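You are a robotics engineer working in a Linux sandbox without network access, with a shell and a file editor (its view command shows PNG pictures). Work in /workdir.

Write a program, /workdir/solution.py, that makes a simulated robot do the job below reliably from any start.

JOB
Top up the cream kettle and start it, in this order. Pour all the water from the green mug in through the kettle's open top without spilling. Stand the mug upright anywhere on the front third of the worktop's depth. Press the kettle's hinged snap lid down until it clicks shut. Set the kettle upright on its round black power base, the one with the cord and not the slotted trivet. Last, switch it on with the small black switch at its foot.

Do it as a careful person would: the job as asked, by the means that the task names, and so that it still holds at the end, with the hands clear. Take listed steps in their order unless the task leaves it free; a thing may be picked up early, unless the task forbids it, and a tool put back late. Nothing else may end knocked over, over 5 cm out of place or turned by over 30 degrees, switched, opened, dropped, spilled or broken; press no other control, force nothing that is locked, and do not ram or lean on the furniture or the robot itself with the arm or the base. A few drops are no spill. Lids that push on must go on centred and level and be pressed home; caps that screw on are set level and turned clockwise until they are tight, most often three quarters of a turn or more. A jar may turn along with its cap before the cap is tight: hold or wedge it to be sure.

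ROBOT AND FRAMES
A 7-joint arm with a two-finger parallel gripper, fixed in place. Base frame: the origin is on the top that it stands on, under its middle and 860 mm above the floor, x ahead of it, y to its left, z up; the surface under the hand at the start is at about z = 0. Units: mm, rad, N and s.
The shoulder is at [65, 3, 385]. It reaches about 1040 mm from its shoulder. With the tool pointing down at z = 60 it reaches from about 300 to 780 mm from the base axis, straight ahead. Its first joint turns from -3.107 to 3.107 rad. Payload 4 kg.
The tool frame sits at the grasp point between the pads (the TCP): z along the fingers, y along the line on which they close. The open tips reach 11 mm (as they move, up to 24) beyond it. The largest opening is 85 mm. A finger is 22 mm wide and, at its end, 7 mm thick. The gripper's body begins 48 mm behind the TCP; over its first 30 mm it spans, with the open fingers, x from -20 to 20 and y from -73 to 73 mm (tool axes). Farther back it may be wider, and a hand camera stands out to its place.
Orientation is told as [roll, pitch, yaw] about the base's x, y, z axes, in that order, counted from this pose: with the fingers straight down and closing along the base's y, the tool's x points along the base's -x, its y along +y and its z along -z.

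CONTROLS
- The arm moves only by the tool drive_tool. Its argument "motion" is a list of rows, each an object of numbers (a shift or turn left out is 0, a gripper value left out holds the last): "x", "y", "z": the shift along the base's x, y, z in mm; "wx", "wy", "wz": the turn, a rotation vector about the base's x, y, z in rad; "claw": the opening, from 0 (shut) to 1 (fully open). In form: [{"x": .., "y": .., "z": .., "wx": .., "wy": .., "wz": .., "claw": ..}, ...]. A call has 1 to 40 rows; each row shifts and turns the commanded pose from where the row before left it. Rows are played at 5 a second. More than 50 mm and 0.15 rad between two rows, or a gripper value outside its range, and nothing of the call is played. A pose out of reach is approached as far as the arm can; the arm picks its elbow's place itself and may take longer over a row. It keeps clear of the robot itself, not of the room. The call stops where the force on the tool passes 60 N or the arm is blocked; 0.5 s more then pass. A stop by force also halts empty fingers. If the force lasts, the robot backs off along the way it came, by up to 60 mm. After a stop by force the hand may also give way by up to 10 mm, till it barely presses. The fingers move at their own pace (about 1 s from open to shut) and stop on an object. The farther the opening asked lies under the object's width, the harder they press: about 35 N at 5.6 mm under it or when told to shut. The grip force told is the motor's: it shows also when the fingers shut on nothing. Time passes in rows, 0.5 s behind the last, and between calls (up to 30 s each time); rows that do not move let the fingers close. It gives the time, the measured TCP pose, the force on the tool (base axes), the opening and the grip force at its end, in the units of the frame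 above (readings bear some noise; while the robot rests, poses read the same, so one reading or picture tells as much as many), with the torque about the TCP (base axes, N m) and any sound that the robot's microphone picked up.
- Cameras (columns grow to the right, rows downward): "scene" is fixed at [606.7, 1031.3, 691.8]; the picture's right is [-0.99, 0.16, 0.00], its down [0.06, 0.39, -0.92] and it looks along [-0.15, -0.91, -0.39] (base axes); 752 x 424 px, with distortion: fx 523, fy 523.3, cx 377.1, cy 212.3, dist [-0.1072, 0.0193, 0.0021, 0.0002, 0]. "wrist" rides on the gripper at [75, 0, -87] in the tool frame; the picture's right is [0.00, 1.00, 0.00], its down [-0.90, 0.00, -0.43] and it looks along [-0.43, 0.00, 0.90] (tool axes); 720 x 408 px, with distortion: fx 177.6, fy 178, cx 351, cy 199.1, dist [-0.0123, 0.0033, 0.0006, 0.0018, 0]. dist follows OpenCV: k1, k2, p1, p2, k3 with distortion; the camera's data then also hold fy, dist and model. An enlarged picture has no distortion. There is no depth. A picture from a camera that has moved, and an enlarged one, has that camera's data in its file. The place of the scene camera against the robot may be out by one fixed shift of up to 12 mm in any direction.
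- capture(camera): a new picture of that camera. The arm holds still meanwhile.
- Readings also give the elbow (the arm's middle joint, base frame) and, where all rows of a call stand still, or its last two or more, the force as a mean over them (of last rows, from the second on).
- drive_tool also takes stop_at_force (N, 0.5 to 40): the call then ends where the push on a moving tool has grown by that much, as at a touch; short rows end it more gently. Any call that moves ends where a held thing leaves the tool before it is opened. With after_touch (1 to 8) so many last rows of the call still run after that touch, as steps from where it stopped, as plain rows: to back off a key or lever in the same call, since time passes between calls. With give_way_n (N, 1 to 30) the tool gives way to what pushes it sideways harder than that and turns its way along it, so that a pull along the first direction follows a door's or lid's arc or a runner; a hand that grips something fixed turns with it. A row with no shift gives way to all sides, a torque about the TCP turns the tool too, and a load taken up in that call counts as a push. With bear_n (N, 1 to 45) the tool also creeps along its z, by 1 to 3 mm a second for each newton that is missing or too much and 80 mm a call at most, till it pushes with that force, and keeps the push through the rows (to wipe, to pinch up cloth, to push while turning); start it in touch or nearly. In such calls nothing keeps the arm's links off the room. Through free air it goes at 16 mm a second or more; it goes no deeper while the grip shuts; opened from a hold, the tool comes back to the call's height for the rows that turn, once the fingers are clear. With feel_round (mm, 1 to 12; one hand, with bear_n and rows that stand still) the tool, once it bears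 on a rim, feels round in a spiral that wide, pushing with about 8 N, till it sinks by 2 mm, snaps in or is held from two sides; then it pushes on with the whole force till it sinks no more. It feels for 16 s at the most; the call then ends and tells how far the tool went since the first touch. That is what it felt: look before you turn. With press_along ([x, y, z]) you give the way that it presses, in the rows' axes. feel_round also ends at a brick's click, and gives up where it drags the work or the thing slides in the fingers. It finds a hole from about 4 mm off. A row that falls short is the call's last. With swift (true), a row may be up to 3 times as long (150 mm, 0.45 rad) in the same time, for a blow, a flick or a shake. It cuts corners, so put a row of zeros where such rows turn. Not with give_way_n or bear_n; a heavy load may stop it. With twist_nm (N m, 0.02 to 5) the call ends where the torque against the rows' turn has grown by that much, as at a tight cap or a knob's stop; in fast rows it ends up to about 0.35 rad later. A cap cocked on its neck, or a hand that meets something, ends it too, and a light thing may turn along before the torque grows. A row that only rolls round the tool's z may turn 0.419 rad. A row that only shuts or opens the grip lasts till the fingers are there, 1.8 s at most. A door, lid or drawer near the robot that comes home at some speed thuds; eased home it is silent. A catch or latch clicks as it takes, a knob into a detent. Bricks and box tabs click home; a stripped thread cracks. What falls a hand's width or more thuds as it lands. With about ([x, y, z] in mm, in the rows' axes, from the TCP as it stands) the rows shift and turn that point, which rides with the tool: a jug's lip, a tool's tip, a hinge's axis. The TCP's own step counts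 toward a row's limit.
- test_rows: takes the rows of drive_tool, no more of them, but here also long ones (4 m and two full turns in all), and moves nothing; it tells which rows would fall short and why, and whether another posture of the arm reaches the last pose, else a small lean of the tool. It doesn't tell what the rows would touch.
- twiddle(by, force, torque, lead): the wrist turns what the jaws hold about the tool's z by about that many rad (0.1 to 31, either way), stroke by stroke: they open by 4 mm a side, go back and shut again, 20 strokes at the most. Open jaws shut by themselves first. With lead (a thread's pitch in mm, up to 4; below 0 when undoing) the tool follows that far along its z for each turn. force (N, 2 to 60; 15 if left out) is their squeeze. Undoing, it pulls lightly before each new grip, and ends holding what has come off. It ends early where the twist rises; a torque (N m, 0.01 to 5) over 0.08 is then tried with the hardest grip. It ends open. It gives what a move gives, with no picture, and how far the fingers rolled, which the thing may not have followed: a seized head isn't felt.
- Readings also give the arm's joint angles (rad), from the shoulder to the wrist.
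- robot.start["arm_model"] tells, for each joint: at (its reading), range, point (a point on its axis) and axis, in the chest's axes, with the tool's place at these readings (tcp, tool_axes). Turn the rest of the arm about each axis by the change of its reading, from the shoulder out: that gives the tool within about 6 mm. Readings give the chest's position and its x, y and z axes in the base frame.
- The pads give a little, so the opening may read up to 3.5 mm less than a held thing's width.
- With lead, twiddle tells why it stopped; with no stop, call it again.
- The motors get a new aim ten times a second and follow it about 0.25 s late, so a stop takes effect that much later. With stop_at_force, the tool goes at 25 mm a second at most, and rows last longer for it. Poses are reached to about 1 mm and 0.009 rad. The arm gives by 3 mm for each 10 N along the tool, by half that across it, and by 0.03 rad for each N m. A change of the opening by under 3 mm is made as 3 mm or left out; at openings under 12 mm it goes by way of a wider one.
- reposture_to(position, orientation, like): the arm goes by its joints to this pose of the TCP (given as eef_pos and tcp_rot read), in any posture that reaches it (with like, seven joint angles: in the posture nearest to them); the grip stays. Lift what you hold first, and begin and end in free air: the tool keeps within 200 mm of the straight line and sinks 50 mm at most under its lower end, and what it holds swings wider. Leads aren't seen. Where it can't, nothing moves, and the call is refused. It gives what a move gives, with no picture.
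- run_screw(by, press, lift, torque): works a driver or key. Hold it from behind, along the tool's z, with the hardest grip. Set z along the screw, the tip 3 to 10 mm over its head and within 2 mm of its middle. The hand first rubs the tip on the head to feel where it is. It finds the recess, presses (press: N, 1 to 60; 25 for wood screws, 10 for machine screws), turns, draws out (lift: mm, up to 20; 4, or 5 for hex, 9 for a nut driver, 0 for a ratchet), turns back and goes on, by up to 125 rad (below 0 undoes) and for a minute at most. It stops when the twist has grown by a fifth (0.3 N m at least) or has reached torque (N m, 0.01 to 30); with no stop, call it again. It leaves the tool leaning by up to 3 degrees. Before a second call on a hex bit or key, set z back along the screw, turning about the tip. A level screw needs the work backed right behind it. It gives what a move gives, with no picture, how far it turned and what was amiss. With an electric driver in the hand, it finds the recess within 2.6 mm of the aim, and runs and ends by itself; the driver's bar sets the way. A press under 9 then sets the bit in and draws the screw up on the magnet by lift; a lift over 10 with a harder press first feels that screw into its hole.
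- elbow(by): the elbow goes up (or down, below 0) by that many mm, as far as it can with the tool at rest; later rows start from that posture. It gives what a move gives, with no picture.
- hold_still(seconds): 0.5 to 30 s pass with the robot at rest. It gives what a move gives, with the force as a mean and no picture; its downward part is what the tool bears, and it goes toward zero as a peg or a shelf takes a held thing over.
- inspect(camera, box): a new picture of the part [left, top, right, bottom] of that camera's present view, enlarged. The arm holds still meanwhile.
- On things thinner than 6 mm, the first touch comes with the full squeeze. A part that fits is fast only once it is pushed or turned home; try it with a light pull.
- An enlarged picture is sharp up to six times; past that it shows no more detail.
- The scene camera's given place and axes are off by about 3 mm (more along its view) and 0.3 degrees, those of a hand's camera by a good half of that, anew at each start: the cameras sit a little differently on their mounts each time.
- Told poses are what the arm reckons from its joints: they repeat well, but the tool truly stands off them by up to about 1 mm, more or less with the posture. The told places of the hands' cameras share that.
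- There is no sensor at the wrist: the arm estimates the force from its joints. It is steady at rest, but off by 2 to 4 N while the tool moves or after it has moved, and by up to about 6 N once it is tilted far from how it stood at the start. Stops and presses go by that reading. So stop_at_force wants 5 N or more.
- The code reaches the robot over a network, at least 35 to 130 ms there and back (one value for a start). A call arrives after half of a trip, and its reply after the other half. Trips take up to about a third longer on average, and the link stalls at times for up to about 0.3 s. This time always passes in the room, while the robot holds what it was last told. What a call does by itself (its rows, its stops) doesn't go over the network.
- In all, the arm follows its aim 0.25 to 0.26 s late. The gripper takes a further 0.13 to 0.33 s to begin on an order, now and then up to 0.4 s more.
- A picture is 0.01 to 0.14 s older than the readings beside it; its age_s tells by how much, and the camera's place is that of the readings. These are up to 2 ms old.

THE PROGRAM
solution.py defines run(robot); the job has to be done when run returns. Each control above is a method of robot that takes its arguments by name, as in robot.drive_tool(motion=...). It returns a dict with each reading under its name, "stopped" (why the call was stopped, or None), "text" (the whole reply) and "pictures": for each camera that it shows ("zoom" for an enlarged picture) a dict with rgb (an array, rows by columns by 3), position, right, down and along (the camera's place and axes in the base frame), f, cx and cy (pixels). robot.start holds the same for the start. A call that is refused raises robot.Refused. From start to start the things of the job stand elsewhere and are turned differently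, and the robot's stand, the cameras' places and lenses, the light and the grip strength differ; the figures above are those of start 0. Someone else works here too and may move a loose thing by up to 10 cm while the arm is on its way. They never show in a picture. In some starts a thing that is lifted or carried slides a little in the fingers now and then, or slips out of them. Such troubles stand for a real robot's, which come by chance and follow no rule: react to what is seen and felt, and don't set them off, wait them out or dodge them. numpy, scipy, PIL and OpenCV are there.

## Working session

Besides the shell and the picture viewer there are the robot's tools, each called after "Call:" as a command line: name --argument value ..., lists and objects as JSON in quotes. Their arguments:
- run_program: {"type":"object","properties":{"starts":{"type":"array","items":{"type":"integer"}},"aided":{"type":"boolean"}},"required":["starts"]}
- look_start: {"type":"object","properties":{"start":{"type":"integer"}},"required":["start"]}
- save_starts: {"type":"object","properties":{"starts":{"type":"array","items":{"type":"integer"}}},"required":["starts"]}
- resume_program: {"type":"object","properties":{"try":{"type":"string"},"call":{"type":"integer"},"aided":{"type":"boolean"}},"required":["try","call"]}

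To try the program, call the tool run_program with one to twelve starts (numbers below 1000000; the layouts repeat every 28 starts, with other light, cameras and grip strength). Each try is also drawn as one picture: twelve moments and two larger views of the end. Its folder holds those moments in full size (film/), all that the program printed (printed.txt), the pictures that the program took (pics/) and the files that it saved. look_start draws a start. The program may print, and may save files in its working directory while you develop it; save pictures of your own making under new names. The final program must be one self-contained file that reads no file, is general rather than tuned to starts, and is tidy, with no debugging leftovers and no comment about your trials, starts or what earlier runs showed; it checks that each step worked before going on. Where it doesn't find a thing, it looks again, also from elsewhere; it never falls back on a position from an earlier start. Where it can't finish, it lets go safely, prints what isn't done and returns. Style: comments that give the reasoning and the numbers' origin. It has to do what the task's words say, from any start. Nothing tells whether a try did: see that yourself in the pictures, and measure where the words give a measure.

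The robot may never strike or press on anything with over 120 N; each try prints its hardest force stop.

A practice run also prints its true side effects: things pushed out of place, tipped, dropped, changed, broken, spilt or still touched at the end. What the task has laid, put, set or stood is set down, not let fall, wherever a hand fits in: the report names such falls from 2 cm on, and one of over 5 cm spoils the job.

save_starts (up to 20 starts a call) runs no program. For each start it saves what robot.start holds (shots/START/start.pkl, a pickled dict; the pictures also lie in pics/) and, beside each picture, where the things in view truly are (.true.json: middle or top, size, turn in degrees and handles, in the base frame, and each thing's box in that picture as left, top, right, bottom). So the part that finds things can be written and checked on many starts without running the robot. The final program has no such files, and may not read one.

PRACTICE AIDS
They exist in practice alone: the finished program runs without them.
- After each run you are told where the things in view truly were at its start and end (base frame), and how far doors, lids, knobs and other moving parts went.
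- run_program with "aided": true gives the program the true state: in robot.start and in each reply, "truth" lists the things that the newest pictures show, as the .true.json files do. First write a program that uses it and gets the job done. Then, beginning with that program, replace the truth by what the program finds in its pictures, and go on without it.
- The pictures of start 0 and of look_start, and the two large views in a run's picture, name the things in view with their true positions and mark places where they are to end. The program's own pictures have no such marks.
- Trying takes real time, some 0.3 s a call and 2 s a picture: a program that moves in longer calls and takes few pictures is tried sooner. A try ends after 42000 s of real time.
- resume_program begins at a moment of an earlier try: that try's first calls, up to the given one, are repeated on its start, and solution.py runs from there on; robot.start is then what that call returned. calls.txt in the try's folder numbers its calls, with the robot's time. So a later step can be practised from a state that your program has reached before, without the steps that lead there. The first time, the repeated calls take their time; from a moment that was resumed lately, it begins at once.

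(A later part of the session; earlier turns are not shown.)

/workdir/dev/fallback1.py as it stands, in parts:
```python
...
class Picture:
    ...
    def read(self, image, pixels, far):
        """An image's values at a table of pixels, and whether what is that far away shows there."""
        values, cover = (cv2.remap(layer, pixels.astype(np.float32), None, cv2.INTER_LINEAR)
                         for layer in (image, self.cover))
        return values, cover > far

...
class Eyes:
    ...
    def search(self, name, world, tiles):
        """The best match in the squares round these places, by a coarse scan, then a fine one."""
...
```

Call:
run_program --starts '[579,558,550,538,554,555,556,557,559,535,546,552]' --aided true

```text
start 579: the program ran to its end; ended at 253 s after 136 calls; force stops 0; side effects: none; picture: runs/024_start579/film.png
truly, at the start (base frame, mm): mug middle [415.0, -69.0, 48.0], turned -58.0 degrees; kettle middle [634.0, 3.0, 98.0], turned 141.0 degrees; worktop top [114.0, -32.0, 0.0], turned 180.0 degrees; kettle lid middle [616.0, 16.0, 256.0], turned to 81.9 degrees (shut 0.0, open 82.0); kettle base top [767.0, -496.0, 17.0], turned 180.0 degrees; kettle switch middle [676.0, 93.0, 22.0], turned to -0.0 degrees (shut 0.0, open 14.0)
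truly, at the end (base frame, mm): mug middle [263.0, -37.0, 48.0], turned -74.0 degrees; kettle middle [741.0, -501.0, 114.0], turned -174.0 degrees; worktop top [114.0, -32.0, 0.0], turned 180.0 degrees; kettle lid middle [769.0, -499.0, 215.0], turned to -0.0 degrees (shut 0.0, open 82.0); kettle switch middle [708.0, -408.0, 29.0], turned to 14.0 degrees (shut 0.0, open 14.0); aubergine middle [569.0, -350.0, 62.0], turned -168.0 degrees; kettle base middle [767.0, -496.0, 12.0], turned 160.0 degrees; aubergine middle [549.0, -235.0, 63.0], turned 172.0 degrees; kettle base plug middle [600.0, -631.0, 160.0], turned 180.0 degrees; wooden board middle [520.0, -290.0, 11.0], turned -177.0 degrees; kettle base cord middle [625.0, -604.0, 38.0]; trivet middle [470.0, -525.0, 9.0], turned 180.0 degrees; onion middle [395.0, -350.0, 61.0], turned 180.0 degrees; garlic bulb middle [390.0, -240.0, 48.0], turned 180.0 degrees; top wide drawer middle [662.0, -96.0, -128.0], slid to 0.0 (shut 0.0, open 380.0)
truly, parts that move: kettle lid turns from 0 (shut) to 82 (open) degrees: 81.9 at the start, -0 to 81.9 on the way, -0 at the end; kettle switch turns from 0 (shut) to 14 (open) degrees: -0 at the start, -0 to 14 on the way, 14 at the end; top wide drawer slides from 0 (shut) to 380 (open) mm: 0 at the start, 0 to 0 on the way, 0 at the end; kitchen scale tare button slides from 0 (shut) to 2 (open) mm: -0 at the start, -0 to -0 on the way, -0 at the end
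Done.
calls 136 real 1599 cpu 22

start 558: the program ran to its end; ended at 271 s after 136 calls; force stops 0; side effects: none; picture: runs/024_start558/film.png
truly, at the start (base frame, mm): mug middle [376.0, -53.0, 48.0], turned 99.0 degrees; kettle middle [794.0, 6.0, 98.0], turned -9.0 degrees; worktop top [114.0, -32.0, 0.0], turned 180.0 degrees; kettle lid middle [816.0, 3.0, 256.0], turned to 81.9 degrees (shut 0.0, open 82.0); kettle base top [767.0, -496.0, 17.0], turned 180.0 degrees; kettle switch middle [802.0, -94.0, 22.0], turned to -0.0 degrees (shut 0.0, open 14.0)
truly, at the end (base frame, mm): mug middle [379.0, -4.0, 48.0], turned 79.0 degrees; kettle middle [740.0, -501.0, 114.0], turned -177.0 degrees; kettle lid middle [768.0, -500.0, 215.0], turned to -0.0 degrees (shut 0.0, open 82.0); kettle switch middle [711.0, -407.0, 29.0], turned to 14.0 degrees (shut 0.0, open 14.0); aubergine middle [569.0, -350.0, 62.0], turned -168.0 degrees; aubergine middle [549.0, -235.0, 63.0], turned 172.0 degrees; kettle base middle [767.0, -496.0, 12.0], turned 160.0 degrees; wooden board middle [520.0, -290.0, 11.0], turned -177.0 degrees; kettle base plug middle [600.0, -631.0, 160.0], turned 180.0 degrees; kettle base cord middle [625.0, -604.0, 38.0]; trivet middle [470.0, -525.0, 9.0], turned 180.0 degrees; onion middle [395.0, -350.0, 61.0], turned 180.0 degrees; garlic bulb middle [390.0, -240.0, 48.0], turned 180.0 degrees; top wide drawer middle [662.0, -96.0, -128.0], slid to 0.0 (shut 0.0, open 380.0)
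truly, parts that move: kettle lid turns from 0 (shut) to 82 (open) degrees: 81.9 at the start, -0 to 81.9 on the way, -0 at the end; kettle switch turns from 0 (shut) to 14 (open) degrees: -0 at the start, -0 to 14 on the way, 14 at the end; top wide drawer slides from 0 (shut) to 380 (open) mm: 0 at the start, 0 to 0 on the way, 0 at the end; kitchen scale tare button slides from 0 (shut) to 2 (open) mm: -0 at the start, -0 to -0 on the way, -0 at the end
Done.
calls 136 real 1636 cpu 37

start 550: the program ran to its end; ended at 345 s after 184 calls; force stops 0; side effects: none; picture: runs/024_start550/film.png
truly, at the start (base frame, mm): mug middle [419.0, -43.0, 48.0], turned 65.0 degrees; kettle middle [687.0, 4.0, 98.0], turned -56.0 degrees; worktop top [114.0, -32.0, 0.0], turned 180.0 degrees; kettle lid middle [700.0, -14.0, 256.0], turned to 81.9 degrees (shut 0.0, open 82.0); kettle base top [817.0, -482.0, 17.0], turned -158.0 degrees; kettle switch middle [620.0, -70.0, 22.0], turned to -0.0 degrees (shut 0.0, open 14.0)
truly, at the end (base frame, mm): mug middle [302.0, -9.0, 48.0], turned 27.0 degrees; kettle middle [785.0, -497.0, 114.0], turned -163.0 degrees; kettle lid middle [812.0, -489.0, 215.0], turned to -0.0 degrees (shut 0.0, open 82.0); kettle switch middle [735.0, -412.0, 29.0], turned to 14.0 degrees (shut 0.0, open 14.0); aubergine middle [569.0, -350.0, 62.0], turned -168.0 degrees; kettle base middle [817.0, -482.0, 12.0], turned -178.0 degrees; aubergine middle [549.0, -235.0, 63.0], turned 172.0 degrees; wooden board middle [520.0, -290.0, 11.0], turned -177.0 degrees; kettle base cord middle [685.0, -606.0, 51.0]; kettle base plug middle [600.0, -631.0, 160.0], turned 180.0 degrees; trivet middle [470.0,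 -525.0, 9.0], turned 180.0 degrees; onion middle [395.0, -350.0, 61.0], turned 180.0 degrees; garlic bulb middle [390.0, -240.0, 48.0], turned 180.0 degrees; top wide drawer middle [662.0, -96.0, -128.0], slid to 0.0 (shut 0.0, open 380.0)
truly, parts that move: kettle lid turns from 0 (shut) to 82 (open) degrees: 81.9 at the start, -0 to 81.9 on the way, -0 at the end; kettle switch turns from 0 (shut) to 14 (open) degrees: -0 at the start, -0 to 14 on the way, 14 at the end; top wide drawer slides from 0 (shut) to 380 (open) mm: 0 at the start, 0 to 0 on the way, 0 at the end; kitchen scale tare button slides from 0 (shut) to 2 (open) mm: -0 at the start, -0 to -0 on the way, -0 at the end
Trying to set the kettle on its base: there is no clear way to reach the base.
Trying to set the kettle on its base: there is no clear way to reach the base.
Done.
calls 184 real 1712 cpu 39

start 538: the program ran to its end; ended at 262 s after 133 calls; force stops 0; side effects: none; picture: runs/024_start538/film.png
truly, at the start (base frame, mm): mug middle [370.0, 28.0, 48.0], turned -172.0 degrees; kettle middle [669.0, -26.0, 98.0], turned -161.0 degrees; worktop top [114.0, -32.0, 0.0], turned 180.0 degrees; kettle lid middle [649.0, -33.0, 256.0], turned to 81.9 degrees (shut 0.0, open 82.0); kettle base top [784.0, -538.0, 17.0], turned 102.0 degrees; kettle switch middle [615.0, 57.0, 22.0], turned to -0.0 degrees (shut 0.0, open 14.0); mug middle [310.0, -560.0, 628.0], turned 155.0 degrees; tumbler middle [450.0, -560.0, 626.0], turned 180.0 degrees
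truly, at the end (base frame, mm): mug middle [249.0, -37.0, 48.0], turned -120.0 degrees; kettle middle [758.0, -548.0, 114.0], turned -164.0 degrees; worktop top [114.0, -32.0, 0.0], turned 180.0 degrees; kettle lid middle [785.0, -541.0, 215.0], turned to -0.0 degrees (shut 0.0, open 82.0); kettle switch middle [709.0, -463.0, 29.0], turned to 14.0 degrees (shut 0.0, open 14.0); aubergine middle [569.0, -350.0, 62.0], turned -168.0 degrees; kettle base cord middle [633.0, -548.0, 51.0]; kettle base plug middle [600.0, -631.0, 160.0], turned 180.0 degrees; kettle base middle [784.0, -538.0, 12.0], turned 82.0 degrees; aubergine middle [549.0, -235.0, 63.0], turned 172.0 degrees; wooden board middle [520.0, -290.0, 11.0], turned -177.0 degrees; trivet middle [470.0, -525.0, 9.0], turned 180.0 degrees; onion middle [395.0, -350.0, 61.0], turned 180.0 degrees; garlic bulb middle [390.0, -240.0, 48.0], turned 180.0 degrees; top wide drawer middle [662.0, -96.0, -128.0], slid to 0.0 (shut 0.0, open 380.0)
truly, parts that move: kettle lid turns from 0 (shut) to 82 (open) degrees: 81.9 at the start, -0 to 81.9 on the way, -0 at the end; kettle switch turns from 0 (shut) to 14 (open) degrees: -0 at the start, -0 to 14 on the way, 14 at the end; kitchen scale tare button slides from 0 (shut) to 2 (open) mm: -0 at the start, -0 to -0 on the way, -0 at the end; top wide drawer slides from 0 (shut) to 380 (open) mm: 0 at the start, 0 to 0 on the way, 0 at the end
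Done.
calls 133 real 1533 cpu 43

start 554: the program ran to its end; ended at 259 s after 136 calls; force stops 0; side effects: none; picture: runs/024_start554/film.png
truly, at the start (base frame, mm): mug middle [308.0, 22.0, 48.0], turned -38.0 degrees; kettle middle [523.0, -4.0, 98.0], turned 79.0 degrees; kettle lid middle [527.0, 17.0, 256.0], turned to 81.9 degrees (shut 0.0, open 82.0); kettle base top [667.0, -496.0, 17.0], turned 180.0 degrees; kettle switch middle [622.0, 1.0, 22.0], turned to -0.0 degrees (shut 0.0, open 14.0); tumbler middle [350.0, -560.0, 626.0], turned 180.0 degrees; mug middle [210.0, -560.0, 628.0], turned 155.0 degrees; onion middle [295.0, -350.0, 61.0], turned 180.0 degrees; garlic bulb middle [290.0, -240.0, 48.0], turned 180.0 degrees; aubergine middle [449.0, -235.0, 63.0], turned 172.0 degrees; aubergine middle [469.0, -350.0, 62.0], turned -168.0 degrees
truly, at the end (base frame, mm): mug middle [258.0, -36.0, 48.0], turned -66.0 degrees; kettle middle [645.0, -516.0, 114.0], turned -147.0 degrees; kettle lid middle [668.0, -501.0, 215.0], turned to -0.0 degrees (shut 0.0, open 82.0); kettle switch middle [572.0, -450.0, 29.0], turned to 14.0 degrees (shut 0.0, open 14.0); aubergine middle [469.0, -350.0, 62.0], turned -168.0 degrees; kettle base middle [667.0, -496.0, 12.0], turned 160.0 degrees; kettle base plug middle [500.0, -631.0, 160.0], turned 180.0 degrees; aubergine middle [449.0, -235.0, 63.0], turned 172.0 degrees; kettle base cord middle [525.0, -604.0, 38.0]; wooden board middle [420.0, -290.0, 11.0], turned -177.0 degrees; trivet middle [370.0, -525.0, 9.0], turned 180.0 degrees; onion middle [295.0, -350.0, 61.0], turned 180.0 degrees; garlic bulb middle [290.0, -240.0, 48.0], turned 180.0 degrees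; top wide drawer middle [562.0, -96.0, -128.0], slid to 0.0 (shut 0.0, open 380.0)
truly, parts that move: kettle lid turns from 0 (shut) to 82 (open) degrees: 81.9 at the start, -0 to 81.9 on the way, -0 at the end; kettle switch turns from 0 (shut) to 14 (open) degrees: -0 at the start, -0 to 14 on the way, 14 at the end; top wide drawer slides from 0 (shut) to 380 (open) mm: 0 at the start, 0 to 0 on the way, 0 at the end; kitchen scale tare button slides from 0 (shut) to 2 (open) mm: -0 at the start, -0 to -0 on the way, -0 at the end
Done.
calls 136 real 1595 cpu 32

start 555: the program ran to its end; ended at 254 s after 144 calls; force stops 0; side effects: none; picture: runs/024_start555/film.png
truly, at the start (base frame, mm): mug middle [358.0, -68.0, 48.0], turned -17.0 degrees; kettle middle [600.0, 4.0, 98.0], turned -99.0 degrees; kettle lid middle [597.0, -18.0, 256.0], turned to 81.9 degrees (shut 0.0, open 82.0); kettle base top [717.0, -496.0, 17.0], turned 180.0 degrees; kettle switch middle [501.0, -5.0, 22.0], turned to -0.0 degrees (shut 0.0, open 14.0); onion middle [345.0, -350.0, 61.0], turned 180.0 degrees
truly, at the end (base frame, mm): mug middle [243.0, -39.0, 48.0], turned -66.0 degrees; kettle middle [690.0, -505.0, 114.0], turned -169.0 degrees; kettle lid middle [717.0, -500.0, 215.0], turned to -0.0 degrees (shut 0.0, open 82.0); kettle switch middle [649.0, -416.0, 29.0], turned to 14.0 degrees (shut 0.0, open 14.0); aubergine middle [519.0, -350.0, 62.0], turned -168.0 degrees; kettle base middle [717.0, -496.0, 12.0], turned 160.0 degrees; aubergine middle [499.0, -235.0, 63.0], turned 172.0 degrees; wooden board middle [470.0, -290.0, 11.0], turned -177.0 degrees; kettle base cord middle [575.0, -604.0, 38.0]; trivet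 middle [420.0, -525.0, 9.0], turned 180.0 degrees; onion middle [345.0, -350.0, 61.0], turned 180.0 degrees; garlic bulb middle [340.0, -240.0, 48.0], turned 180.0 degrees; top wide drawer middle [612.0, -96.0, -128.0], slid to 0.0 (shut 0.0, open 380.0)
truly, parts that move: kettle lid turns from 0 (shut) to 82 (open) degrees: 81.9 at the start, -0 to 81.9 on the way, -0 at the end; kettle switch turns from 0 (shut) to 14 (open) degrees: -0 at the start, -0 to 14 on the way, 14 at the end; kitchen scale tare button slides from 0 (shut) to 2 (open) mm: -0 at the start, -0 to -0 on the way, -0 at the end; top wide drawer slides from 0 (shut) to 380 (open) mm: 0 at the start, 0 to 0 on the way, 0 at the end
Done.
calls 144 real 1453 cpu 26

start 556: the program ran to its end; ended at 320 s after 161 calls; force stops 0; side effects: none; picture: runs/024_start556/film.png
truly, at the start (base frame, mm): mug middle [343.0, 12.0, 48.0], turned -105.0 degrees; kettle middle [578.0, -22.0, 98.0], turned -13.0 degrees; kettle lid middle [599.0, -26.0, 256.0], turned to 81.9 degrees (shut 0.0, open 82.0); kettle base top [717.0, -496.0, 17.0], turned 180.0 degrees; kettle switch middle [580.0, -122.0, 22.0], turned to -0.0 degrees (shut 0.0, open 14.0)
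truly, at the end (base frame, mm): mug middle [218.0, -23.0, 48.0], turned -164.0 degrees; kettle middle [691.0, -511.0, 114.0], turned -159.0 degrees; kettle lid middle [718.0, -502.0, 215.0], turned to -0.0 degrees (shut 0.0, open 82.0); kettle switch middle [636.0, -430.0, 29.0], turned to 14.0 degrees (shut 0.0, open 14.0); aubergine middle [519.0, -350.0, 62.0], turned -168.0 degrees; kettle base middle [717.0, -496.0, 12.0], turned 160.0 degrees; aubergine middle [499.0, -235.0, 63.0], turned 172.0 degrees; kettle base plug middle [550.0, -631.0, 160.0], turned 180.0 degrees; wooden board middle [470.0, -290.0, 11.0], turned -177.0 degrees; kettle base cord middle [575.0, -604.0, 38.0]; trivet middle [420.0, -525.0, 9.0], turned 180.0 degrees; onion middle [345.0, -350.0, 61.0], turned 180.0 degrees; garlic bulb middle [340.0, -240.0, 48.0], turned 180.0 degrees
truly, parts that move: kettle lid turns from 0 (shut) to 82 (open) degrees: 81.9 at the start, -0 to 81.9 on the way, -0 at the end; kettle switch turns from 0 (shut) to 14 (open) degrees: -0 at the start, -0 to 14 on the way, 14 at the end; kitchen scale tare button slides from 0 (shut) to 2 (open) mm: -0 at the start, -0 to -0 on the way, -0 at the end; top wide drawer slides from 0 (shut) to 380 (open) mm: 0 at the start, 0 to 0 on the way, 0 at the end
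Done.
calls 161 real 1579 cpu 38

start 557: the program ran to its end; ended at 241 s after 130 calls; force stops 0; side effects: none; picture: runs/024_start557/film.png
truly, at the start (base frame, mm): mug middle [384.0, 32.0, 48.0], turned -60.0 degrees; kettle middle [598.0, 16.0, 98.0], turned 90.0 degrees; worktop top [114.0, -32.0, 0.0], turned 180.0 degrees; kettle lid middle [597.0, 38.0, 256.0], turned to 81.9 degrees (shut 0.0, open 82.0); kettle base top [767.0, -496.0, 17.0], turned 180.0 degrees; kettle switch middle [694.0, 41.0, 22.0], turned to -0.0 degrees (shut 0.0, open 14.0); tumbler middle [450.0, -560.0, 626.0], turned 180.0 degrees
truly, at the end (base frame, mm): mug middle [231.0, -42.0, 48.0], turned -78.0 degrees; kettle middle [740.0, -506.0, 114.0], turned -162.0 degrees; worktop top [114.0, -32.0, 0.0], turned 180.0 degrees; kettle lid middle [766.0, -498.0, 215.0], turned to -0.0 degrees (shut 0.0, open 82.0); kettle switch middle [688.0, -422.0, 29.0], turned to 14.0 degrees (shut 0.0, open 14.0); aubergine middle [569.0, -350.0, 62.0], turned -168.0 degrees; kettle base middle [767.0, -496.0, 12.0], turned 160.0 degrees; aubergine middle [549.0, -235.0, 63.0], turned 172.0 degrees; wooden board middle [520.0, -290.0, 11.0], turned -177.0 degrees; kettle base plug middle [600.0, -631.0, 160.0], turned 180.0 degrees; kettle base cord middle [625.0, -604.0, 38.0]; trivet middle [470.0, -525.0, 9.0], turned 180.0 degrees; onion middle [395.0, -350.0, 61.0], turned 180.0 degrees; garlic bulb middle [390.0, -240.0, 48.0], turned 180.0 degrees; top wide drawer middle [662.0, -96.0, -128.0], slid to 0.0 (shut 0.0, open 380.0)
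truly, parts that move: kettle lid turns from 0 (shut) to 82 (open) degrees: 81.9 at the start, -0 to 81.9 on the way, -0 at the end; kettle switch turns from 0 (shut) to 14 (open) degrees: -0 at the start, -0 to 14 on the way, 14 at the end; top wide drawer slides from 0 (shut) to 380 (open) mm: 0 at the start, 0 to 0 on the way, 0 at the end; kitchen scale tare button slides from 0 (shut) to 2 (open) mm: -0 at the start, -0 to -0 on the way, -0 at the end
Done.
calls 130 real 1636 cpu 27

start 559: the program ran to its end; ended at 223 s after 127 calls; force stops 0; side effects: none; picture: runs/024_start559/film.png
truly, at the start (base frame, mm): mug middle [381.0, 36.0, 48.0], turned 21.0 degrees; kettle middle [572.0, 15.0, 98.0], turned -98.0 degrees; kettle lid middle [570.0, -7.0, 256.0], turned to 81.9 degrees (shut 0.0, open 82.0); kettle base top [717.0, -496.0, 17.0], turned 180.0 degrees; kettle switch middle [473.0, 5.0, 22.0], turned to -0.0 degrees (shut 0.0, open 14.0)
truly, at the end (base frame, mm): mug middle [254.0, -22.0, 48.0], turned -12.0 degrees; kettle middle [691.0, -500.0, 114.0], turned -174.0 degrees; kettle lid middle [718.0, -498.0, 215.0], turned to -0.0 degrees (shut 0.0, open 82.0); kettle switch middle [658.0, -407.0, 29.0], turned to 14.0 degrees (shut 0.0, open 14.0); aubergine middle [519.0, -350.0, 62.0], turned -168.0 degrees; kettle base middle [717.0, -496.0, 12.0], turned 160.0 degrees; aubergine middle [499.0, -235.0, 63.0], turned 172.0 degrees; wooden board middle [470.0, -290.0, 11.0], turned -177.0 degrees; kettle base plug middle [550.0, -631.0, 160.0], turned 180.0 degrees; kettle base cord middle [575.0, -604.0, 38.0]; trivet middle [420.0, -525.0, 9.0], turned 180.0 degrees; onion middle [345.0, -350.0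, 61.0], turned 180.0 degrees; garlic bulb middle [340.0, -240.0, 48.0], turned 180.0 degrees; top wide drawer middle [612.0, -96.0, -128.0], slid to 0.0 (shut 0.0, open 380.0)
truly, parts that move: kettle lid turns from 0 (shut) to 82 (open) degrees: 81.9 at the start, -0 to 81.9 on the way, -0 at the end; kettle switch turns from 0 (shut) to 14 (open) degrees: -0 at the start, -0 to 14 on the way, 14 at the end; top wide drawer slides from 0 (shut) to 380 (open) mm: 0 at the start, 0 to 0 on the way, 0 at the end; kitchen scale tare button slides from 0 (shut) to 2 (open) mm: -0 at the start, -0 to -0 on the way, -0 at the end
Done.
calls 127 real 1572 cpu 26

start 535: the program ran to its end; ended at 241 s after 131 calls; force stops 0; side effects: none; picture: runs/024_start535/film.png
truly, at the start (base frame, mm): mug middle [308.0, -72.0, 48.0], turned -132.0 degrees; kettle middle [699.0, -8.0, 98.0], turned -176.0 degrees; kettle lid middle [677.0, -10.0, 256.0], turned to 81.9 degrees (shut 0.0, open 82.0); kettle base top [667.0, -496.0, 17.0], turned 180.0 degrees; kettle switch middle [668.0, 86.0, 22.0], turned to -0.0 degrees (shut 0.0, open 14.0); tumbler middle [350.0, -560.0, 626.0], turned 180.0 degrees
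truly, at the end (base frame, mm): mug middle [271.0, -40.0, 48.0], turned -105.0 degrees; kettle middle [641.0, -501.0, 114.0], turned -173.0 degrees; kettle lid middle [669.0, -498.0, 215.0], turned to -0.0 degrees (shut 0.0, open 82.0); kettle switch middle [606.0, -409.0, 29.0], turned to 14.0 degrees (shut 0.0, open 14.0); aubergine middle [469.0, -350.0, 62.0], turned -168.0 degrees; kettle base middle [667.0, -496.0, 12.0], turned 160.0 degrees; aubergine middle [449.0, -235.0, 63.0], turned 172.0 degrees; wooden board middle [420.0, -290.0, 11.0], turned -177.0 degrees; kettle base plug middle [500.0, -631.0, 160.0], turned 180.0 degrees; kettle base cord middle [525.0, -604.0, 38.0]; trivet middle [370.0, -525.0, 9.0], turned 180.0 degrees; onion middle [295.0, -350.0, 61.0], turned 180.0 degrees; garlic bulb middle [290.0, -240.0, 48.0], turned 180.0 degrees; top wide drawer middle [562.0, -96.0, -128.0], slid to 0.0 (shut 0.0, open 380.0)
truly, parts that move: kettle lid turns from 0 (shut) to 82 (open) degrees: 81.9 at the start, -0 to 81.9 on the way, -0 at the end; kettle switch turns from 0 (shut) to 14 (open) degrees: -0 at the start, -0 to 14 on the way, 14 at the end; top wide drawer slides from 0 (shut) to 380 (open) mm: 0 at the start, 0 to 0 on the way, 0 at the end; kitchen scale tare button slides from 0 (shut) to 2 (open) mm: -0 at the start, -0 to -0 on the way, -0 at the end
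Done.
calls 131 real 1582 cpu 29

start 546: the program ran to its end; ended at 209 s after 123 calls; force stops 0; side effects: kettle is still touched; picture: runs/024_start546/film.png
truly, at the start (base frame, mm): mug middle [358.0, 16.0, 48.0], turned 100.0 degrees; kettle middle [720.0, -12.0, 98.0], turned 174.0 degrees; kettle lid middle [698.0, -10.0, 256.0], turned to 81.9 degrees (shut 0.0, open 82.0); kettle base top [717.0, -496.0, 17.0], turned 180.0 degrees; kettle switch middle [706.0, 86.0, 22.0], turned to -0.0 degrees (shut 0.0, open 14.0); tumbler middle [400.0, -560.0, 626.0], turned 180.0 degrees; mug middle [260.0, -560.0, 628.0], turned 155.0 degrees
truly, at the end (base frame, mm): mug middle [356.0, -7.0, 48.0], turned 94.0 degrees; kettle middle [557.0, -77.0, 120.0], turned 109.0 degrees; kettle lid middle [572.0, -125.0, 211.0], turned to -0.0 degrees (shut 0.0, open 82.0); kettle base top [717.0, -496.0, 17.0], turned 180.0 degrees; kettle switch middle [636.0, -6.0, 53.0], turned to -0.0 degrees (shut 0.0, open 14.0); aubergine middle [499.0, -237.0, 63.0], turned 172.0 degrees; top wide drawer middle [612.0, -96.0, -128.0], slid to 0.0 (shut 0.0, open 380.0); wooden board middle [470.0, -292.0, 11.0], turned -177.0 degrees; garlic bulb middle [340.0, -241.0, 48.0], turned 180.0 degrees; aubergine middle [519.0, -352.0, 62.0], turned -168.0 degrees; onion middle [350.0, -351.0, 61.0], turned 179.0 degrees
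truly, parts that move: kettle lid turns from 0 (shut) to 82 (open) degrees: 81.9 at the start, -0 to 81.9 on the way, -0 at the end; kettle switch turns from 0 (shut) to 14 (open) degrees: -0 at the start, -0 to -0 on the way, -0 at the end; kitchen scale tare button slides from 0 (shut) to 2 (open) mm: -0 at the start, -0 to -0 on the way, -0 at the end; top wide drawer slides from 0 (shut) to 380 (open) mm: 0 at the start, 0 to 0 on the way, 0 at the end
Trying to set the kettle on its base: there is no clear way to reach the base.
Trying to set the kettle on its base: a move fell short.
Trying to set the kettle on its base: a move fell short.
Trying to set the kettle on its base: a move was stopped: stopped in row 5: the force on the tool changed by as much as was asked; the commanded pose now lies on the row's line, as far along as the tool got.
Trying to set the kettle on its base: a move was stopped: stopped in row 4: the force on the tool changed by as much as was asked; the commanded pose now lies on the row's line, as far along as the tool got.
Trying to set the kettle on its base: a move was stopped: stopped in row 4: the force on the tool changed by as much as was asked; the commanded pose now lies on the row's line, as far along as the tool got.
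Not done: set the kettle on its base; switch it on
calls 123 real 1794 cpu 47

start 552: the program ran to its end; ended at 228 s after 126 calls; force stops 0; side effects: none; picture: runs/024_start552/film.png
truly, at the start (base frame, mm): mug middle [322.0, 37.0, 48.0], turned -160.0 degrees; kettle middle [557.0, 2.0, 98.0], turned -45.0 degrees; kettle lid middle [573.0, -13.0, 256.0], turned to 81.9 degrees (shut 0.0, open 82.0); kettle base top [667.0, -496.0, 17.0], turned 180.0 degrees; kettle switch middle [507.0, -84.0, 22.0], turned to -0.0 degrees (shut 0.0, open 14.0); tumbler middle [350.0, -560.0, 626.0], turned 180.0 degrees; aubergine middle [449.0, -235.0, 63.0], turned 172.0 degrees; mug middle [210.0, -560.0, 628.0], turned 155.0 degrees; aubergine middle [469.0, -350.0, 62.0], turned -168.0 degrees; garlic bulb middle [290.0, -240.0, 48.0], turned 180.0 degrees
truly, at the end (base frame, mm): mug middle [231.0, -28.0, 48.0], turned -162.0 degrees; kettle middle [640.0, -502.0, 114.0], turned -172.0 degrees; kettle lid middle [668.0, -499.0, 215.0], turned to -0.0 degrees (shut 0.0, open 82.0); kettle switch middle [604.0, -411.0, 29.0], turned to 14.0 degrees (shut 0.0, open 14.0); aubergine middle [469.0, -350.0, 62.0], turned -168.0 degrees; kettle base middle [667.0, -496.0, 12.0], turned 160.0 degrees; aubergine middle [449.0, -235.0, 63.0], turned 172.0 degrees; wooden board middle [420.0, -290.0, 11.0], turned -177.0 degrees; kettle base plug middle [500.0, -631.0, 160.0], turned 180.0 degrees; kettle base cord middle [525.0, -604.0, 38.0]; trivet middle [370.0, -525.0, 9.0], turned 180.0 degrees; onion middle [295.0, -350.0, 61.0], turned 180.0 degrees; garlic bulb middle [290.0, -240.0, 48.0], turned 180.0 degrees; top wide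 drawer middle [562.0, -96.0, -128.0], slid to 0.0 (shut 0.0, open 380.0)
truly, parts that move: kettle lid turns from 0 (shut) to 82 (open) degrees: 81.9 at the start, -0 to 81.9 on the way, -0 at the end; kettle switch turns from 0 (shut) to 14 (open) degrees: -0 at the start, -0 to 14 on the way, 14 at the end; top wide drawer slides from 0 (shut) to 380 (open) mm: 0 at the start, 0 to 0 on the way, 0 at the end; kitchen scale tare button slides from 0 (shut) to 2 (open) mm: -0 at the start, -0 to -0 on the way, -0 at the end
Done.
calls 126 real 1493 cpu 19
```

```bash
cd /workdir; for s in 546 550; do echo == $s; sed -n '/seat_kettle>come_to/,$p' runs/024_start$s/spy.txt | grep -v "^    plan make_ready" | cut -c1-200 | head -48; done
```

```text
== 546
    LOOK 17 call 81 seat_kettle>come_to>look
    find kettle at [752 -16   0] chg [-2  0  0] [0 0 0] ERR [ 0 -1  0] [0 0 0] q 0.38 [2285  852] 0.1s lid 0
  82 grasp drive 142.9 [634  75 155] F [-3  2  0] w 46.0 0   
  83 grasp drive 147.2 [627  -9 122] F [-5  4  2] w 46.0 0   
  84 seat_kett drive 148.6 [627 -10 122] F [-3  2  3] w 24.0 28   [(kettle, [[718, -11, 98], 175, 0])]
  85 seat_kett drive 151.6 [626  -9 137] F [ -4   2 -14] w 36.8 27   [(kettle, [[715, -12, 103], 173, 3])]
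  86 seat_kett drive 154.4 [628  -8 272] F [ -3   2 -15] w 37.2 25   [(kettle, [[700, -32, 220], 146, 19])]
  87 look captu [(kettle, [[690, -34, 214], 133, 30])]
  88 look captu [(kettle, [[663, -33, 195], 106, 45])]
    LOOK 18 call 88 seat_kettle>check_hold>look
    in_hand kettle at [723 -17 122] chg [-20  -2 -19] [ 16   3 -30] ERR [ 22 -20  15] [-27  -3  46] q 0.25 [2496  739] 2.2s tilt 19
    plan plan seat_kettle None 0.0s
    TROUBLE there is no clear way to reach the base
  89 look captu [(kettle, [[614, -20, 178], 58, 48])]
    LOOK 19 call 90 run>free_hand>look
    in_hand kettle at None chg - ERR - q -0.15 [680 905] 2.1s tilt None
    TROUBLE the kettle is not seen in the hand
    plan plan put_down 1.71 0.1s
  91 put_down drive 161.4 [615  37 240] F [ -4   3 -14] w 22.3 29   [(kettle, [[604, 5, 150], 65, 39])]
    TROUBLE a move fell short
  92 look captu [(kettle, [[604, 5, 149], 65, 39])]
    LOOK 20 call 93 run>free_hand>look
    in_hand kettle at None chg - ERR - q -0.11 [1398 1166] 2.4s tilt None
    TROUBLE the kettle is not seen in the hand
    plan plan put_down 3.51 0.5s
  94 put_down drive 167.1 [663  16 319] F [ -5   4 -15] w 22.3 29   [(kettle, [[622, -5, 235], 51, 38])]
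    TROUBLE a move fell short
  95 look captu [(kettle, [[622, -6, 235], 51, 38])]
  96 look captu [(kettle, [[622, -7, 235], 51, 38])]
    LOOK 21 call 96 run>free_hand>look
    in_hand kettle at None chg - ERR - q -0.10 [1835  912] 2.5s tilt None
    TROUBLE the kettle is not seen in the hand
    plan plan put_down 3.24 0.5s
  97 put_down drive 171.6 [666   8 323] F [ -2   3 -16] w 22.8 28   [(kettle, [[659, -7, 227], 77, 50])]
  98 put_down drive 175.8 [540 -34 165] F [-6  5 -3] w 22.8 19   [(kettle, [[555, -80, 126], 110, 18])]
    LOOK 22 call 100 free_hand>put_down>look
    in_hand kettle at None chg - ERR - q -0.12 [2052 1198] 2.2s tilt None
    TROUBLE the kettle is not seen in the hand
  101 set_down drive 179.8 [540 -33 161] F [-5  4 -5] w 22.3 19 stopped in row 5: the force on the tool changed by as much a  [(kettle, [[556, -80, 124], 110, 17])]
    TROUBLE a move was stopped: stopped in row 5: the force on the tool changed by as much as was asked; the commanded pose now lies on the row's line, as far along as the tool got
    LOOK 23 call 103 run>free_hand>look
    in_hand kettle at None chg - ERR - q -0.08 [2408 1187] 2.1s tilt None
    TROUBLE the kettle is not seen in the hand
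    plan plan put_down 0.39 0.1s
  104 put_down drive 183.6 [542 -33 161] F [-5  5 -5] w 22.3 20   [(kettle, [[557, -80, 124], 110, 17])]
  105 put_down drive 184.8 [542 -33 161] F [-5  4 -5] w 22.3 19   
    LOOK 24 call 107 free_hand>put_down>look
    in_hand kettle at None chg - ERR - q -0.10 [2130 1238] 2.5s tilt None
== 550
    LOOK 19 call 97 seat_kettle>come_to>look
    find kettle at [678  14   0] chg [2 0 0] [0 0 1] ERR [ 2 -1  0] [0 0 1] q 0.38 [2175  860] 0.1s lid 0
  98 grasp drive 177.2 [528  21 141] F [-1  1 -2] w 46.3 0   
  99 grasp drive 181.4 [573 -55 122] F [-1  2 -1] w 46.3 0   
  100 seat_kett drive 183.0 [574 -55 123] F [ 2  1 -1] w 24.0 38   [(kettle, [[648, 0, 98], -149, 0])]
  101 seat_kett drive 186.0 [573 -55 139] F [ -1   1 -18] w 31.2 37   [(kettle, [[645, 0, 105], -149, 4])]
  102 seat_kett drive 188.8 [574 -54 273] F [  0   1 -18] w 36.7 33   [(kettle, [[635, 9, 226], -140, 14])]
  103 look captu [(kettle, [[634, 9, 225], -140, 14])]
    LOOK 20 call 104 seat_kettle>check_hold>look
    in_hand kettle at [655   3 126] chg [3 5 1] [-6 -7 12] ERR [ 4 -3  2] [-1 -1  1] q 0.22 [3006 1049] 2.4s tilt 15
    plan plan seat_kettle None 0.0s
    TROUBLE there is no clear way to reach the base
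  105 look captu [(kettle, [[634, 8, 226], -140, 14])]
  106 look captu [(kettle, [[634, 9, 226], -140, 14])]
    LOOK 21 call 106 run>free_hand>look
    in_hand kettle at [651   5 125] chg [-4  2 -1] [ 1  1 -1] ERR [-1 -1  0] [0 0 1] q 0.21 [3012 1037] 2.4s tilt 14
    plan plan put_down 0.09 0.1s
  107 put_down drive 196.2 [564 -86 251] F [  0   2 -17] w 35.5 32   [(kettle, [[634, -21, 223], -144, 4])]
  108 put_down drive 199.0 [545 -60 152] F [ -1   0 -15] w 35.5 32   [(kettle, [[629, -16, 125], -160, 5])]
  110 look captu [(kettle, [[629, -16, 126], -160, 5])]
    LOOK 22 call 110 free_hand>put_down>look
    in_hand kettle at [663 -14  27] chg [  9 -21  -2] [-5 -1 -6] ERR [ 0 -2 -1] [0 0 0] q 0.24 [3018  708] 2.0s tilt 4
  111 set_down drive 203.9 [550 -68 140] F [ -2   1 -17] w 35.5 32   [(kettle, [[634, -22, 113], -160, 1])]
  112 put_down drive 207.4 [550 -67 125] F [ -1   2 -13] w 35.5 32 stopped in row 14: the force on the tool changed by as much   [(kettle, [[633, -22, 98], -160, 1])]
  113 put_down drive 208.6 [551 -68 124] F [-2  1 -6] w 49.2 0   [(kettle, [[635, -24, 98], -159, 0])]
  114 put_down drive 212.0 [548 -60 123] F [ 0  2 -2] w 49.7 0   
  115 put_down drive 213.3 [548 -60 123] F [ 0  2 -2] w 45.6 0   
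  116 let_go drive 217.5 [517  23 142] F [ 0  0 -2] w 45.6 0   
    plan plan view 0.82 0.0s
  119 view drive 223.5 [550  56 506] F [-1  0 -1] w 85.2 0   
    LOOK 23 call 121 run>run>survey
    room [ 0.2  0.2 -0.4]
    LOOK 24 call 123 run>survey>look
    find kettle at [665 -13   0] chg [ 1 -2  0] [0 0 1] ERR [ 0 -1  0] [0 0 0] q 0.46 [ 677 1233] 0.1s lid 0
    plan plan view 1.12 0.0s
    LOOK 25 call 131 seat_kettle>find_base>look
    find base at [ 819 -483    0] chg [-1  2  0] [0 0 0] ERR [ 2 -1  0] [0 0 0] q 0.49 [242  89] 0.1s lid 0
    plan plan view 1.84 0.0s
    LOOK 26 call 138 seat_kettle>find_base>look
    find base at [ 819 -484    0] chg [ 0 -1  0] [0 0 0] ERR [ 2 -2  0] [0 0 0] q 0.37 [295  89] 0.1s lid 0
  143 come_to drive 261.0 [519  16 155] F [ 0  0 -3] w 46.3 0   
    LOOK 27 call 145 seat_kettle>come_to>look
    find kettle at [665 -14   0] chg [ 1 -1  0] [0 0 0] ERR [ 1 -2  0] [0 0 0] q 0.39 [2250  615] 0.1s lid 0
  146 grasp drive 262.8 [520  14 154] F [ 0  1 -1] w 46.3 0   
  147 grasp drive 267.0 [551 -65 123] F [-2  2  0] w 46.3 0   
  148 seat_kett drive 268.6 [551 -65 123] F [ 1  2 -1] w 24.5 39   [(kettle, [[633, -23, 98], -158, 0])]
  149 seat_kett drive 271.0 [550 -65 138] F [ -2   2 -16] w 31.7 37   [(kettle, [[631, -24, 105], -159, 3])]
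  150 seat_kett drive 274.6 [552 -64 274] F [ -1   0 -17] w 33.6 36   [(kettle, [[632, -21, 240], -157, 5])]
```

View /workdir/runs/024_start546/film.png

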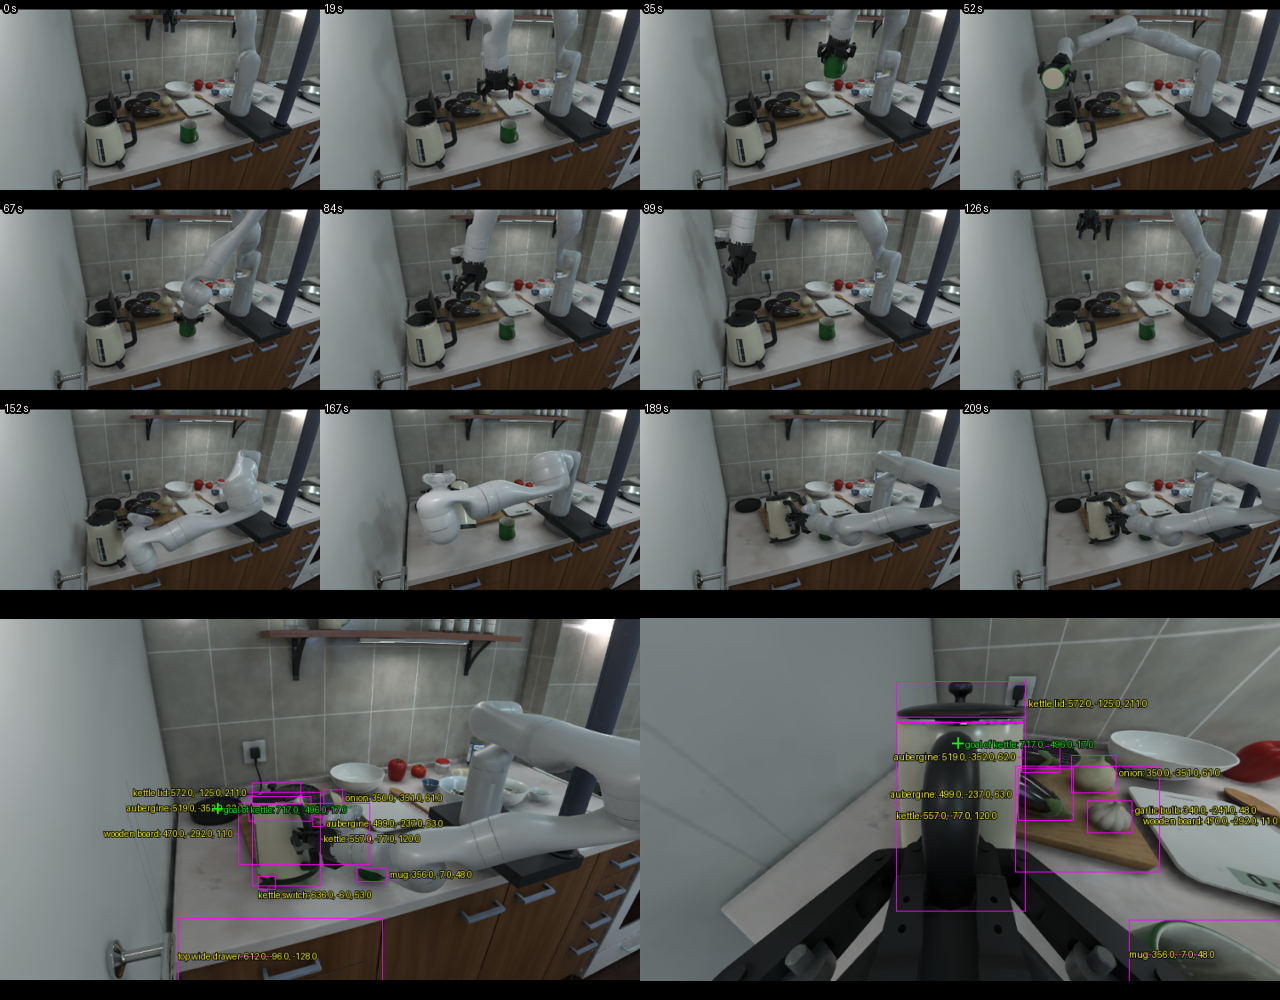

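```bash
cd /workdir; cat > dev/r7.py <<'EOF'
import re,glob
for d in sorted(glob.glob('/workdir/runs/02[0134]_start*')):
    L=open(d+'/spy.txt').read().split('\n'); s=int(d.split('start')[-1])
    mug=[l for l in L if 'in_hand mug' in l]
    ms=[re.search(r'chg \[(.*?)\] \[(.*?)\]',l) for l in mug]
    big=[ (m.group(1).split(),m.group(2).split()) for m in ms if m and (max(abs(int(v)) for v in m.group(1).split())>6 or max(abs(int(v)) for v in m.group(2).split())>5)]
    print(d[-12:],'L',s%28,'mugslides',[(','.join(a),','.join(b)) for a,b in big])
    row=[]
    for i,l in enumerate(L):
        m=re.match(r'\s+(\d+) (seat_kett|carry)\s+drive ([\d.]+) \[(.*?)\] F \[(.*?)\] w ([\d.]+) (\d+).*?(\[\(kettle, \[\[(.*?)\], (-?\d+), (\d+)\]\)\])?$',l)
        if m:
            if float(m.group(6))<26 and row: print('     ',' | '.join(row)); row=[]
            k=m.group(9)
            row.append('z%s F%s w%s f%s y%s t%s'%(m.group(4).split()[2],m.group(5).split()[2],m.group(6),m.group(7),m.group(10),m.group(11)) if k else 'w'+m.group(6))
    print('     ',' | '.join(row[:6]))
EOF
python3 dev/r7.py | cut -c1-220
```

```text
/020_start28 L 0 mugslides []
      z122 F0 w24.0 f33 y161 t0 | z138 F-16 w34.0 f30 y162 t4 | z272 F-16 w36.0 f29 y165 t8 | z273 F-15 w35.6 f29 y-163 t3 | z190 F-17 w35.6 f28 y-159 t1 | z166 F-15 w35.6 f28 y-160 t1
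021_start508 L 4 mugslides [('3,-1,-25', '0,-2,8')]
      z121 F-2 w24.0 f26 y-29 t0 | z135 F-17 w35.2 f23 y-31 t2 | z275 F-17 w35.2 f23 y-32 t3 | z275 F-14 w36.5 f23 y-177 t3 | z194 F-13 w36.8 f22 y-175 t1 | z169 F-13 w36.8 f23 y-175 t1
021_start510 L 6 mugslides []
      z123 F1 w23.7 f37 y-161 t0 | z137 F-15 w30.3 f38 y-162 t3 | z274 F-15 w32.1 f38 y-162 t5 | z277 F-17 w32.7 f38 y-164 t1 | z194 F-14 w33.3 f38 y-164 t2 | z169 F-15 w33.3 f38 y-164 t3
021_start511 L 7 mugslides []
      z123 F3 w24.5 f29 y-130 t0 | z137 F-12 w35.2 f29 y-132 t3 | z274 F-13 w37.2 f29 y-132 t4 | z279 F-12 w37.6 f29 y-133 t2 | z198 F-13 w37.6 f28 y-130 t0 | z174 F-11 w37.6 f28 y-130 t0
021_start513 L 9 mugslides []
      z122 F3 w24.1 f20 y-151 t0 | z136 F-12 w42.1 f20 y-159 t3 | z273 F-15 w43.6 f20 y-159 t4 | z278 F-14 w43.9 f20 y-167 t3 | z202 F-15 w43.9 f19 y-168 t2 | z173 F-12 w43.9 f20 y-169 t1
021_start515 L 11 mugslides []
      z122 F1 w24.0 f39 y-148 t0 | z138 F-12 w32.0 f35 y-145 t6 | z271 F-17 w32.5 f34 y-140 t11 | z273 F-15 w32.5 f32 y-169 t4 | z196 F-15 w32.5 f32 y-165 t1 | z169 F-16 w32.5 f32 y-166 t1
021_start516 L 12 mugslides []
      z121 F0 w24.6 f36 y165 t0 | z134 F-14 w31.2 f34 y163 t3 | z274 F-16 w37.1 f34 y156 t8 | z278 F-15 w37.1 f34 y167 t2 | z201 F-14 w37.1 f34 y165 t1 | z173 F-14 w37.1 f34 y165 t1
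021_start517 L 13 mugslides [('2,0,-10', '-2,-1,-2')]
      z122 F1 w24.1 f38 y-59 t0 | z137 F-12 w32.0 f34 y-57 t6 | z272 F-14 w32.4 f34 y-55 t7 | z275 F-12 w33.5 f30 y170 t9 | w32.8 | w31.2
021_start519 L 15 mugslides [('-1,0,-4', '1,1,9')]
      z122 F-2 w23.9 f22 y-59 t0 | z134 F-17 w30.7 f23 y-67 t9 | z274 F-17 w34.3 f22 y-70 t10 | z284 F-16 w36.9 f23 y-179 t9 | z208 F-17 w37.2 f23 y-176 t4 | z178 F-17 w37.2 f22 y-178 t2
021_start520 L 16 mugslides []
      z121 F-3 w24.0 f25 y-29 t0 | z135 F-19 w37.2 f25 y-35 t2 | z272 F-20 w37.2 f25 y-35 t1 | z276 F-16 w37.6 f26 y-177 t1 | z197 F-15 w37.6 f26 y-175 t1 | z170 F-14 w37.6 f26 y-175 t1
021_start521 L 17 mugslides []
      z122 F2 w24.1 f34 y-178 t0 | z136 F-13 w32.9 f33 y-180 t3 | z274 F-15 w35.3 f34 y-179 t5 | z280 F-15 w36.0 f33 y-175 t2 | z196 F-13 w36.4 f34 y-175 t1 | z170 F-13 w36.4 f34 y-175 t1
021_start522 L 18 mugslides [('10,-9,-10', '-9,-4,-6')]
      z123 F6 w23.9 f19 y-149 t0 | z135 F-8 w37.9 f18 y-153 t3 | z274 F-11 w37.9 f18 y-153 t7 | z280 F-10 w43.3 f20 y-168 t8 | z152 F-3 w41.2 f20 y-157 t3
      z123 F7 w23.7 f20 y-167 t0 | z136 F-8 w41.2 f20 y-169 t2 | z278 F-8 w43.3 f19 y-173 t4 | z282 F-9 w43.5 f19 y-163 t2 | z201 F-7 w43.5 f19 y-164 t1 | z174 F-8 w43.5 f20 y-164 t1
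021_start530 L 26 mugslides [('26,1,-23', '-13,12,-13'), ('-11,7,-5', '5,7,0'), ('1,1,-10', '0,-1,0')]
      z122 F-4 w24.2 f22 y-30 t0 | z136 F-18 w35.5 f20 y-35 t2 | z273 F-18 w37.8 f19 y-38 t7
      z122 F-2 w24.2 f22 y-60 t0 | z137 F-17 w36.7 f20 y-65 t2 | z273 F-18 w37.1 f21 y-66 t6 | z275 F-15 w37.8 f22 y-175 t3 | z198 F-15 w37.8 f22 y-170 t1 | z171 F-13 w37.8 f22 y-170 t0
023_start551 L 19 mugslides [('2,0,-7', '-1,-1,-2')]
      z121 F0 w24.4 f40 y-149 t0 | z138 F-16 w30.8 f38 y-149 t4 | z272 F-15 w32.4 f37 y-149 t5 | z272 F-14 w34.8 f33 y-157 t7 | z145 F-12 w31.6 f29 y-173 t6
024_start535 L 3 mugslides []
      z122 F0 w24.4 f35 y-168 t0 | z138 F-12 w34.0 f30 y-164 t5 | z272 F-17 w34.8 f29 y-162 t8 | z275 F-14 w34.0 f28 y-178 t3 | z276 F-14 w34.4 f27 y-175 t1 | z193 F-15 w34.4 f27 y-175 t1
024_start538 L 6 mugslides []
      z124 F1 w24.1 f29 y-161 t0 | z135 F-14 w33.3 f30 y-163 t2 | z277 F-16 w35.7 f29 y-163 t2 | z280 F-15 w36.0 f29 y-164 t2 | z280 F-14 w36.0 f30 y-164 t1 | z196 F-13 w36.0 f29 y-164 t1
024_start546 L 14 mugslides []
      z122 F3 w24.0 f28 y175 t0 | z137 F-14 w36.8 f27 y173 t3 | z272 F-15 w37.2 f25 y146 t19
024_start550 L 18 mugslides []
      z123 F-1 w24.0 f38 y-149 t0 | z139 F-18 w31.2 f37 y-149 t4 | z273 F-18 w36.7 f33 y-140 t14
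      z123 F-1 w24.5 f39 y-158 t0 | z138 F-16 w31.7 f37 y-159 t3 | z274 F-17 w33.6 f36 y-157 t5 | z276 F-17 w36.5 f34 y-164 t7
024_start552 L 20 mugslides []
      z122 F-1 w24.1 f22 y-149 t0 | z137 F-17 w39.7 f23 y-156 t3 | z274 F-17 w40.0 f23 y-156 t2 | z277 F-16 w41.2 f23 y-175 t2 | z281 F-17 w41.2 f23 y-174 t1 | z196 F-15 w41.2 f22 y-174 t2
024_start554 L 22 mugslides []
      z122 F1 w23.9 f26 y175 t0 | z137 F-14 w36.4 f27 y170 t3 | z273 F-17 w39.6 f27 y169 t5 | z278 F-16 w40.7 f26 y-162 t3 | z281 F-14 w41.2 f26 y-148 t2 | z197 F-14 w41.2 f27 y-148 t2
024_start555 L 23 mugslides [('0,-2,-7', '-2,0,-1')]
      z122 F2 w23.9 f19 y-150 t0 | z137 F-14 w37.2 f18 y-154 t4 | z274 F-13 w37.2 f18 y-155 t6 | z278 F-12 w37.2 f18 y-172 t1 | z281 F-14 w37.2 f18 y-170 t1 | z196 F-12 w37.2 f19 y-170 t2
024_start556 L 24 mugslides []
      z122 F0 w24.0 f25 y-149 t0 | z137 F-14 w38.3 f24 y-150 t3 | z272 F-17 w38.3 f24 y-151 t1 | z280 F-17 w38.3 f24 y-162 t1 | z278 F-18 w38.3 f23 y-160 t1 | z195 F-17 w38.3 f24 y-160 t1
024_start557 L 25 mugslides []
      z122 F-4 w23.9 f27 y175 t0 | z138 F-19 w35.9 f28 y169 t4 | z274 F-21 w37.2 f28 y169 t4 | z280 F-21 w38.4 f28 y-162 t3 | z279 F-20 w38.9 f28 y-165 t2 | z196 F-20 w38.9 f28 y-164 t2
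024_start558 L 26 mugslides [('10,-8,1', '-4,-6,-3')]
      z121 F1 w24.1 f26 y-52 t0 | z133 F-14 w36.0 f25 y-55 t2 | z273 F-16 w37.1 f25 y-56 t1 | z275 F-16 w37.4 f26 y176 t2 | z280 F-18 w37.4 f26 y-180 t1 | z195 F-16 w37.4 f27 y-180 t2
024_start559 L 27 mugslides [('7,-8,-3', '-6,-2,-5'), ('-8,2,6', '3,-3,6')]
      z123 F1 w24.5 f40 y-149 t0 | z137 F-15 w28.8 f41 y-151 t1 | z274 F-14 w29.4 f40 y-150 t1 | z273 F-15 w30.1 f40 y-177 t2 | z278 F-16 w30.1 f40 y-175 t1 | z192 F-16 w30.1 f40 y-175 t1
024_start579 L 19 mugslides []
      z122 F0 w23.9 f40 y-168 t0 | z136 F-15 w29.6 f40 y-170 t3 | z274 F-16 w30.0 f40 y-169 t2 | z276 F-16 w30.4 f40 y-175 t2 | z276 F-16 w30.8 f40 y-175 t1 | z193 F-15 w30.8 f40 y-175 t1
```

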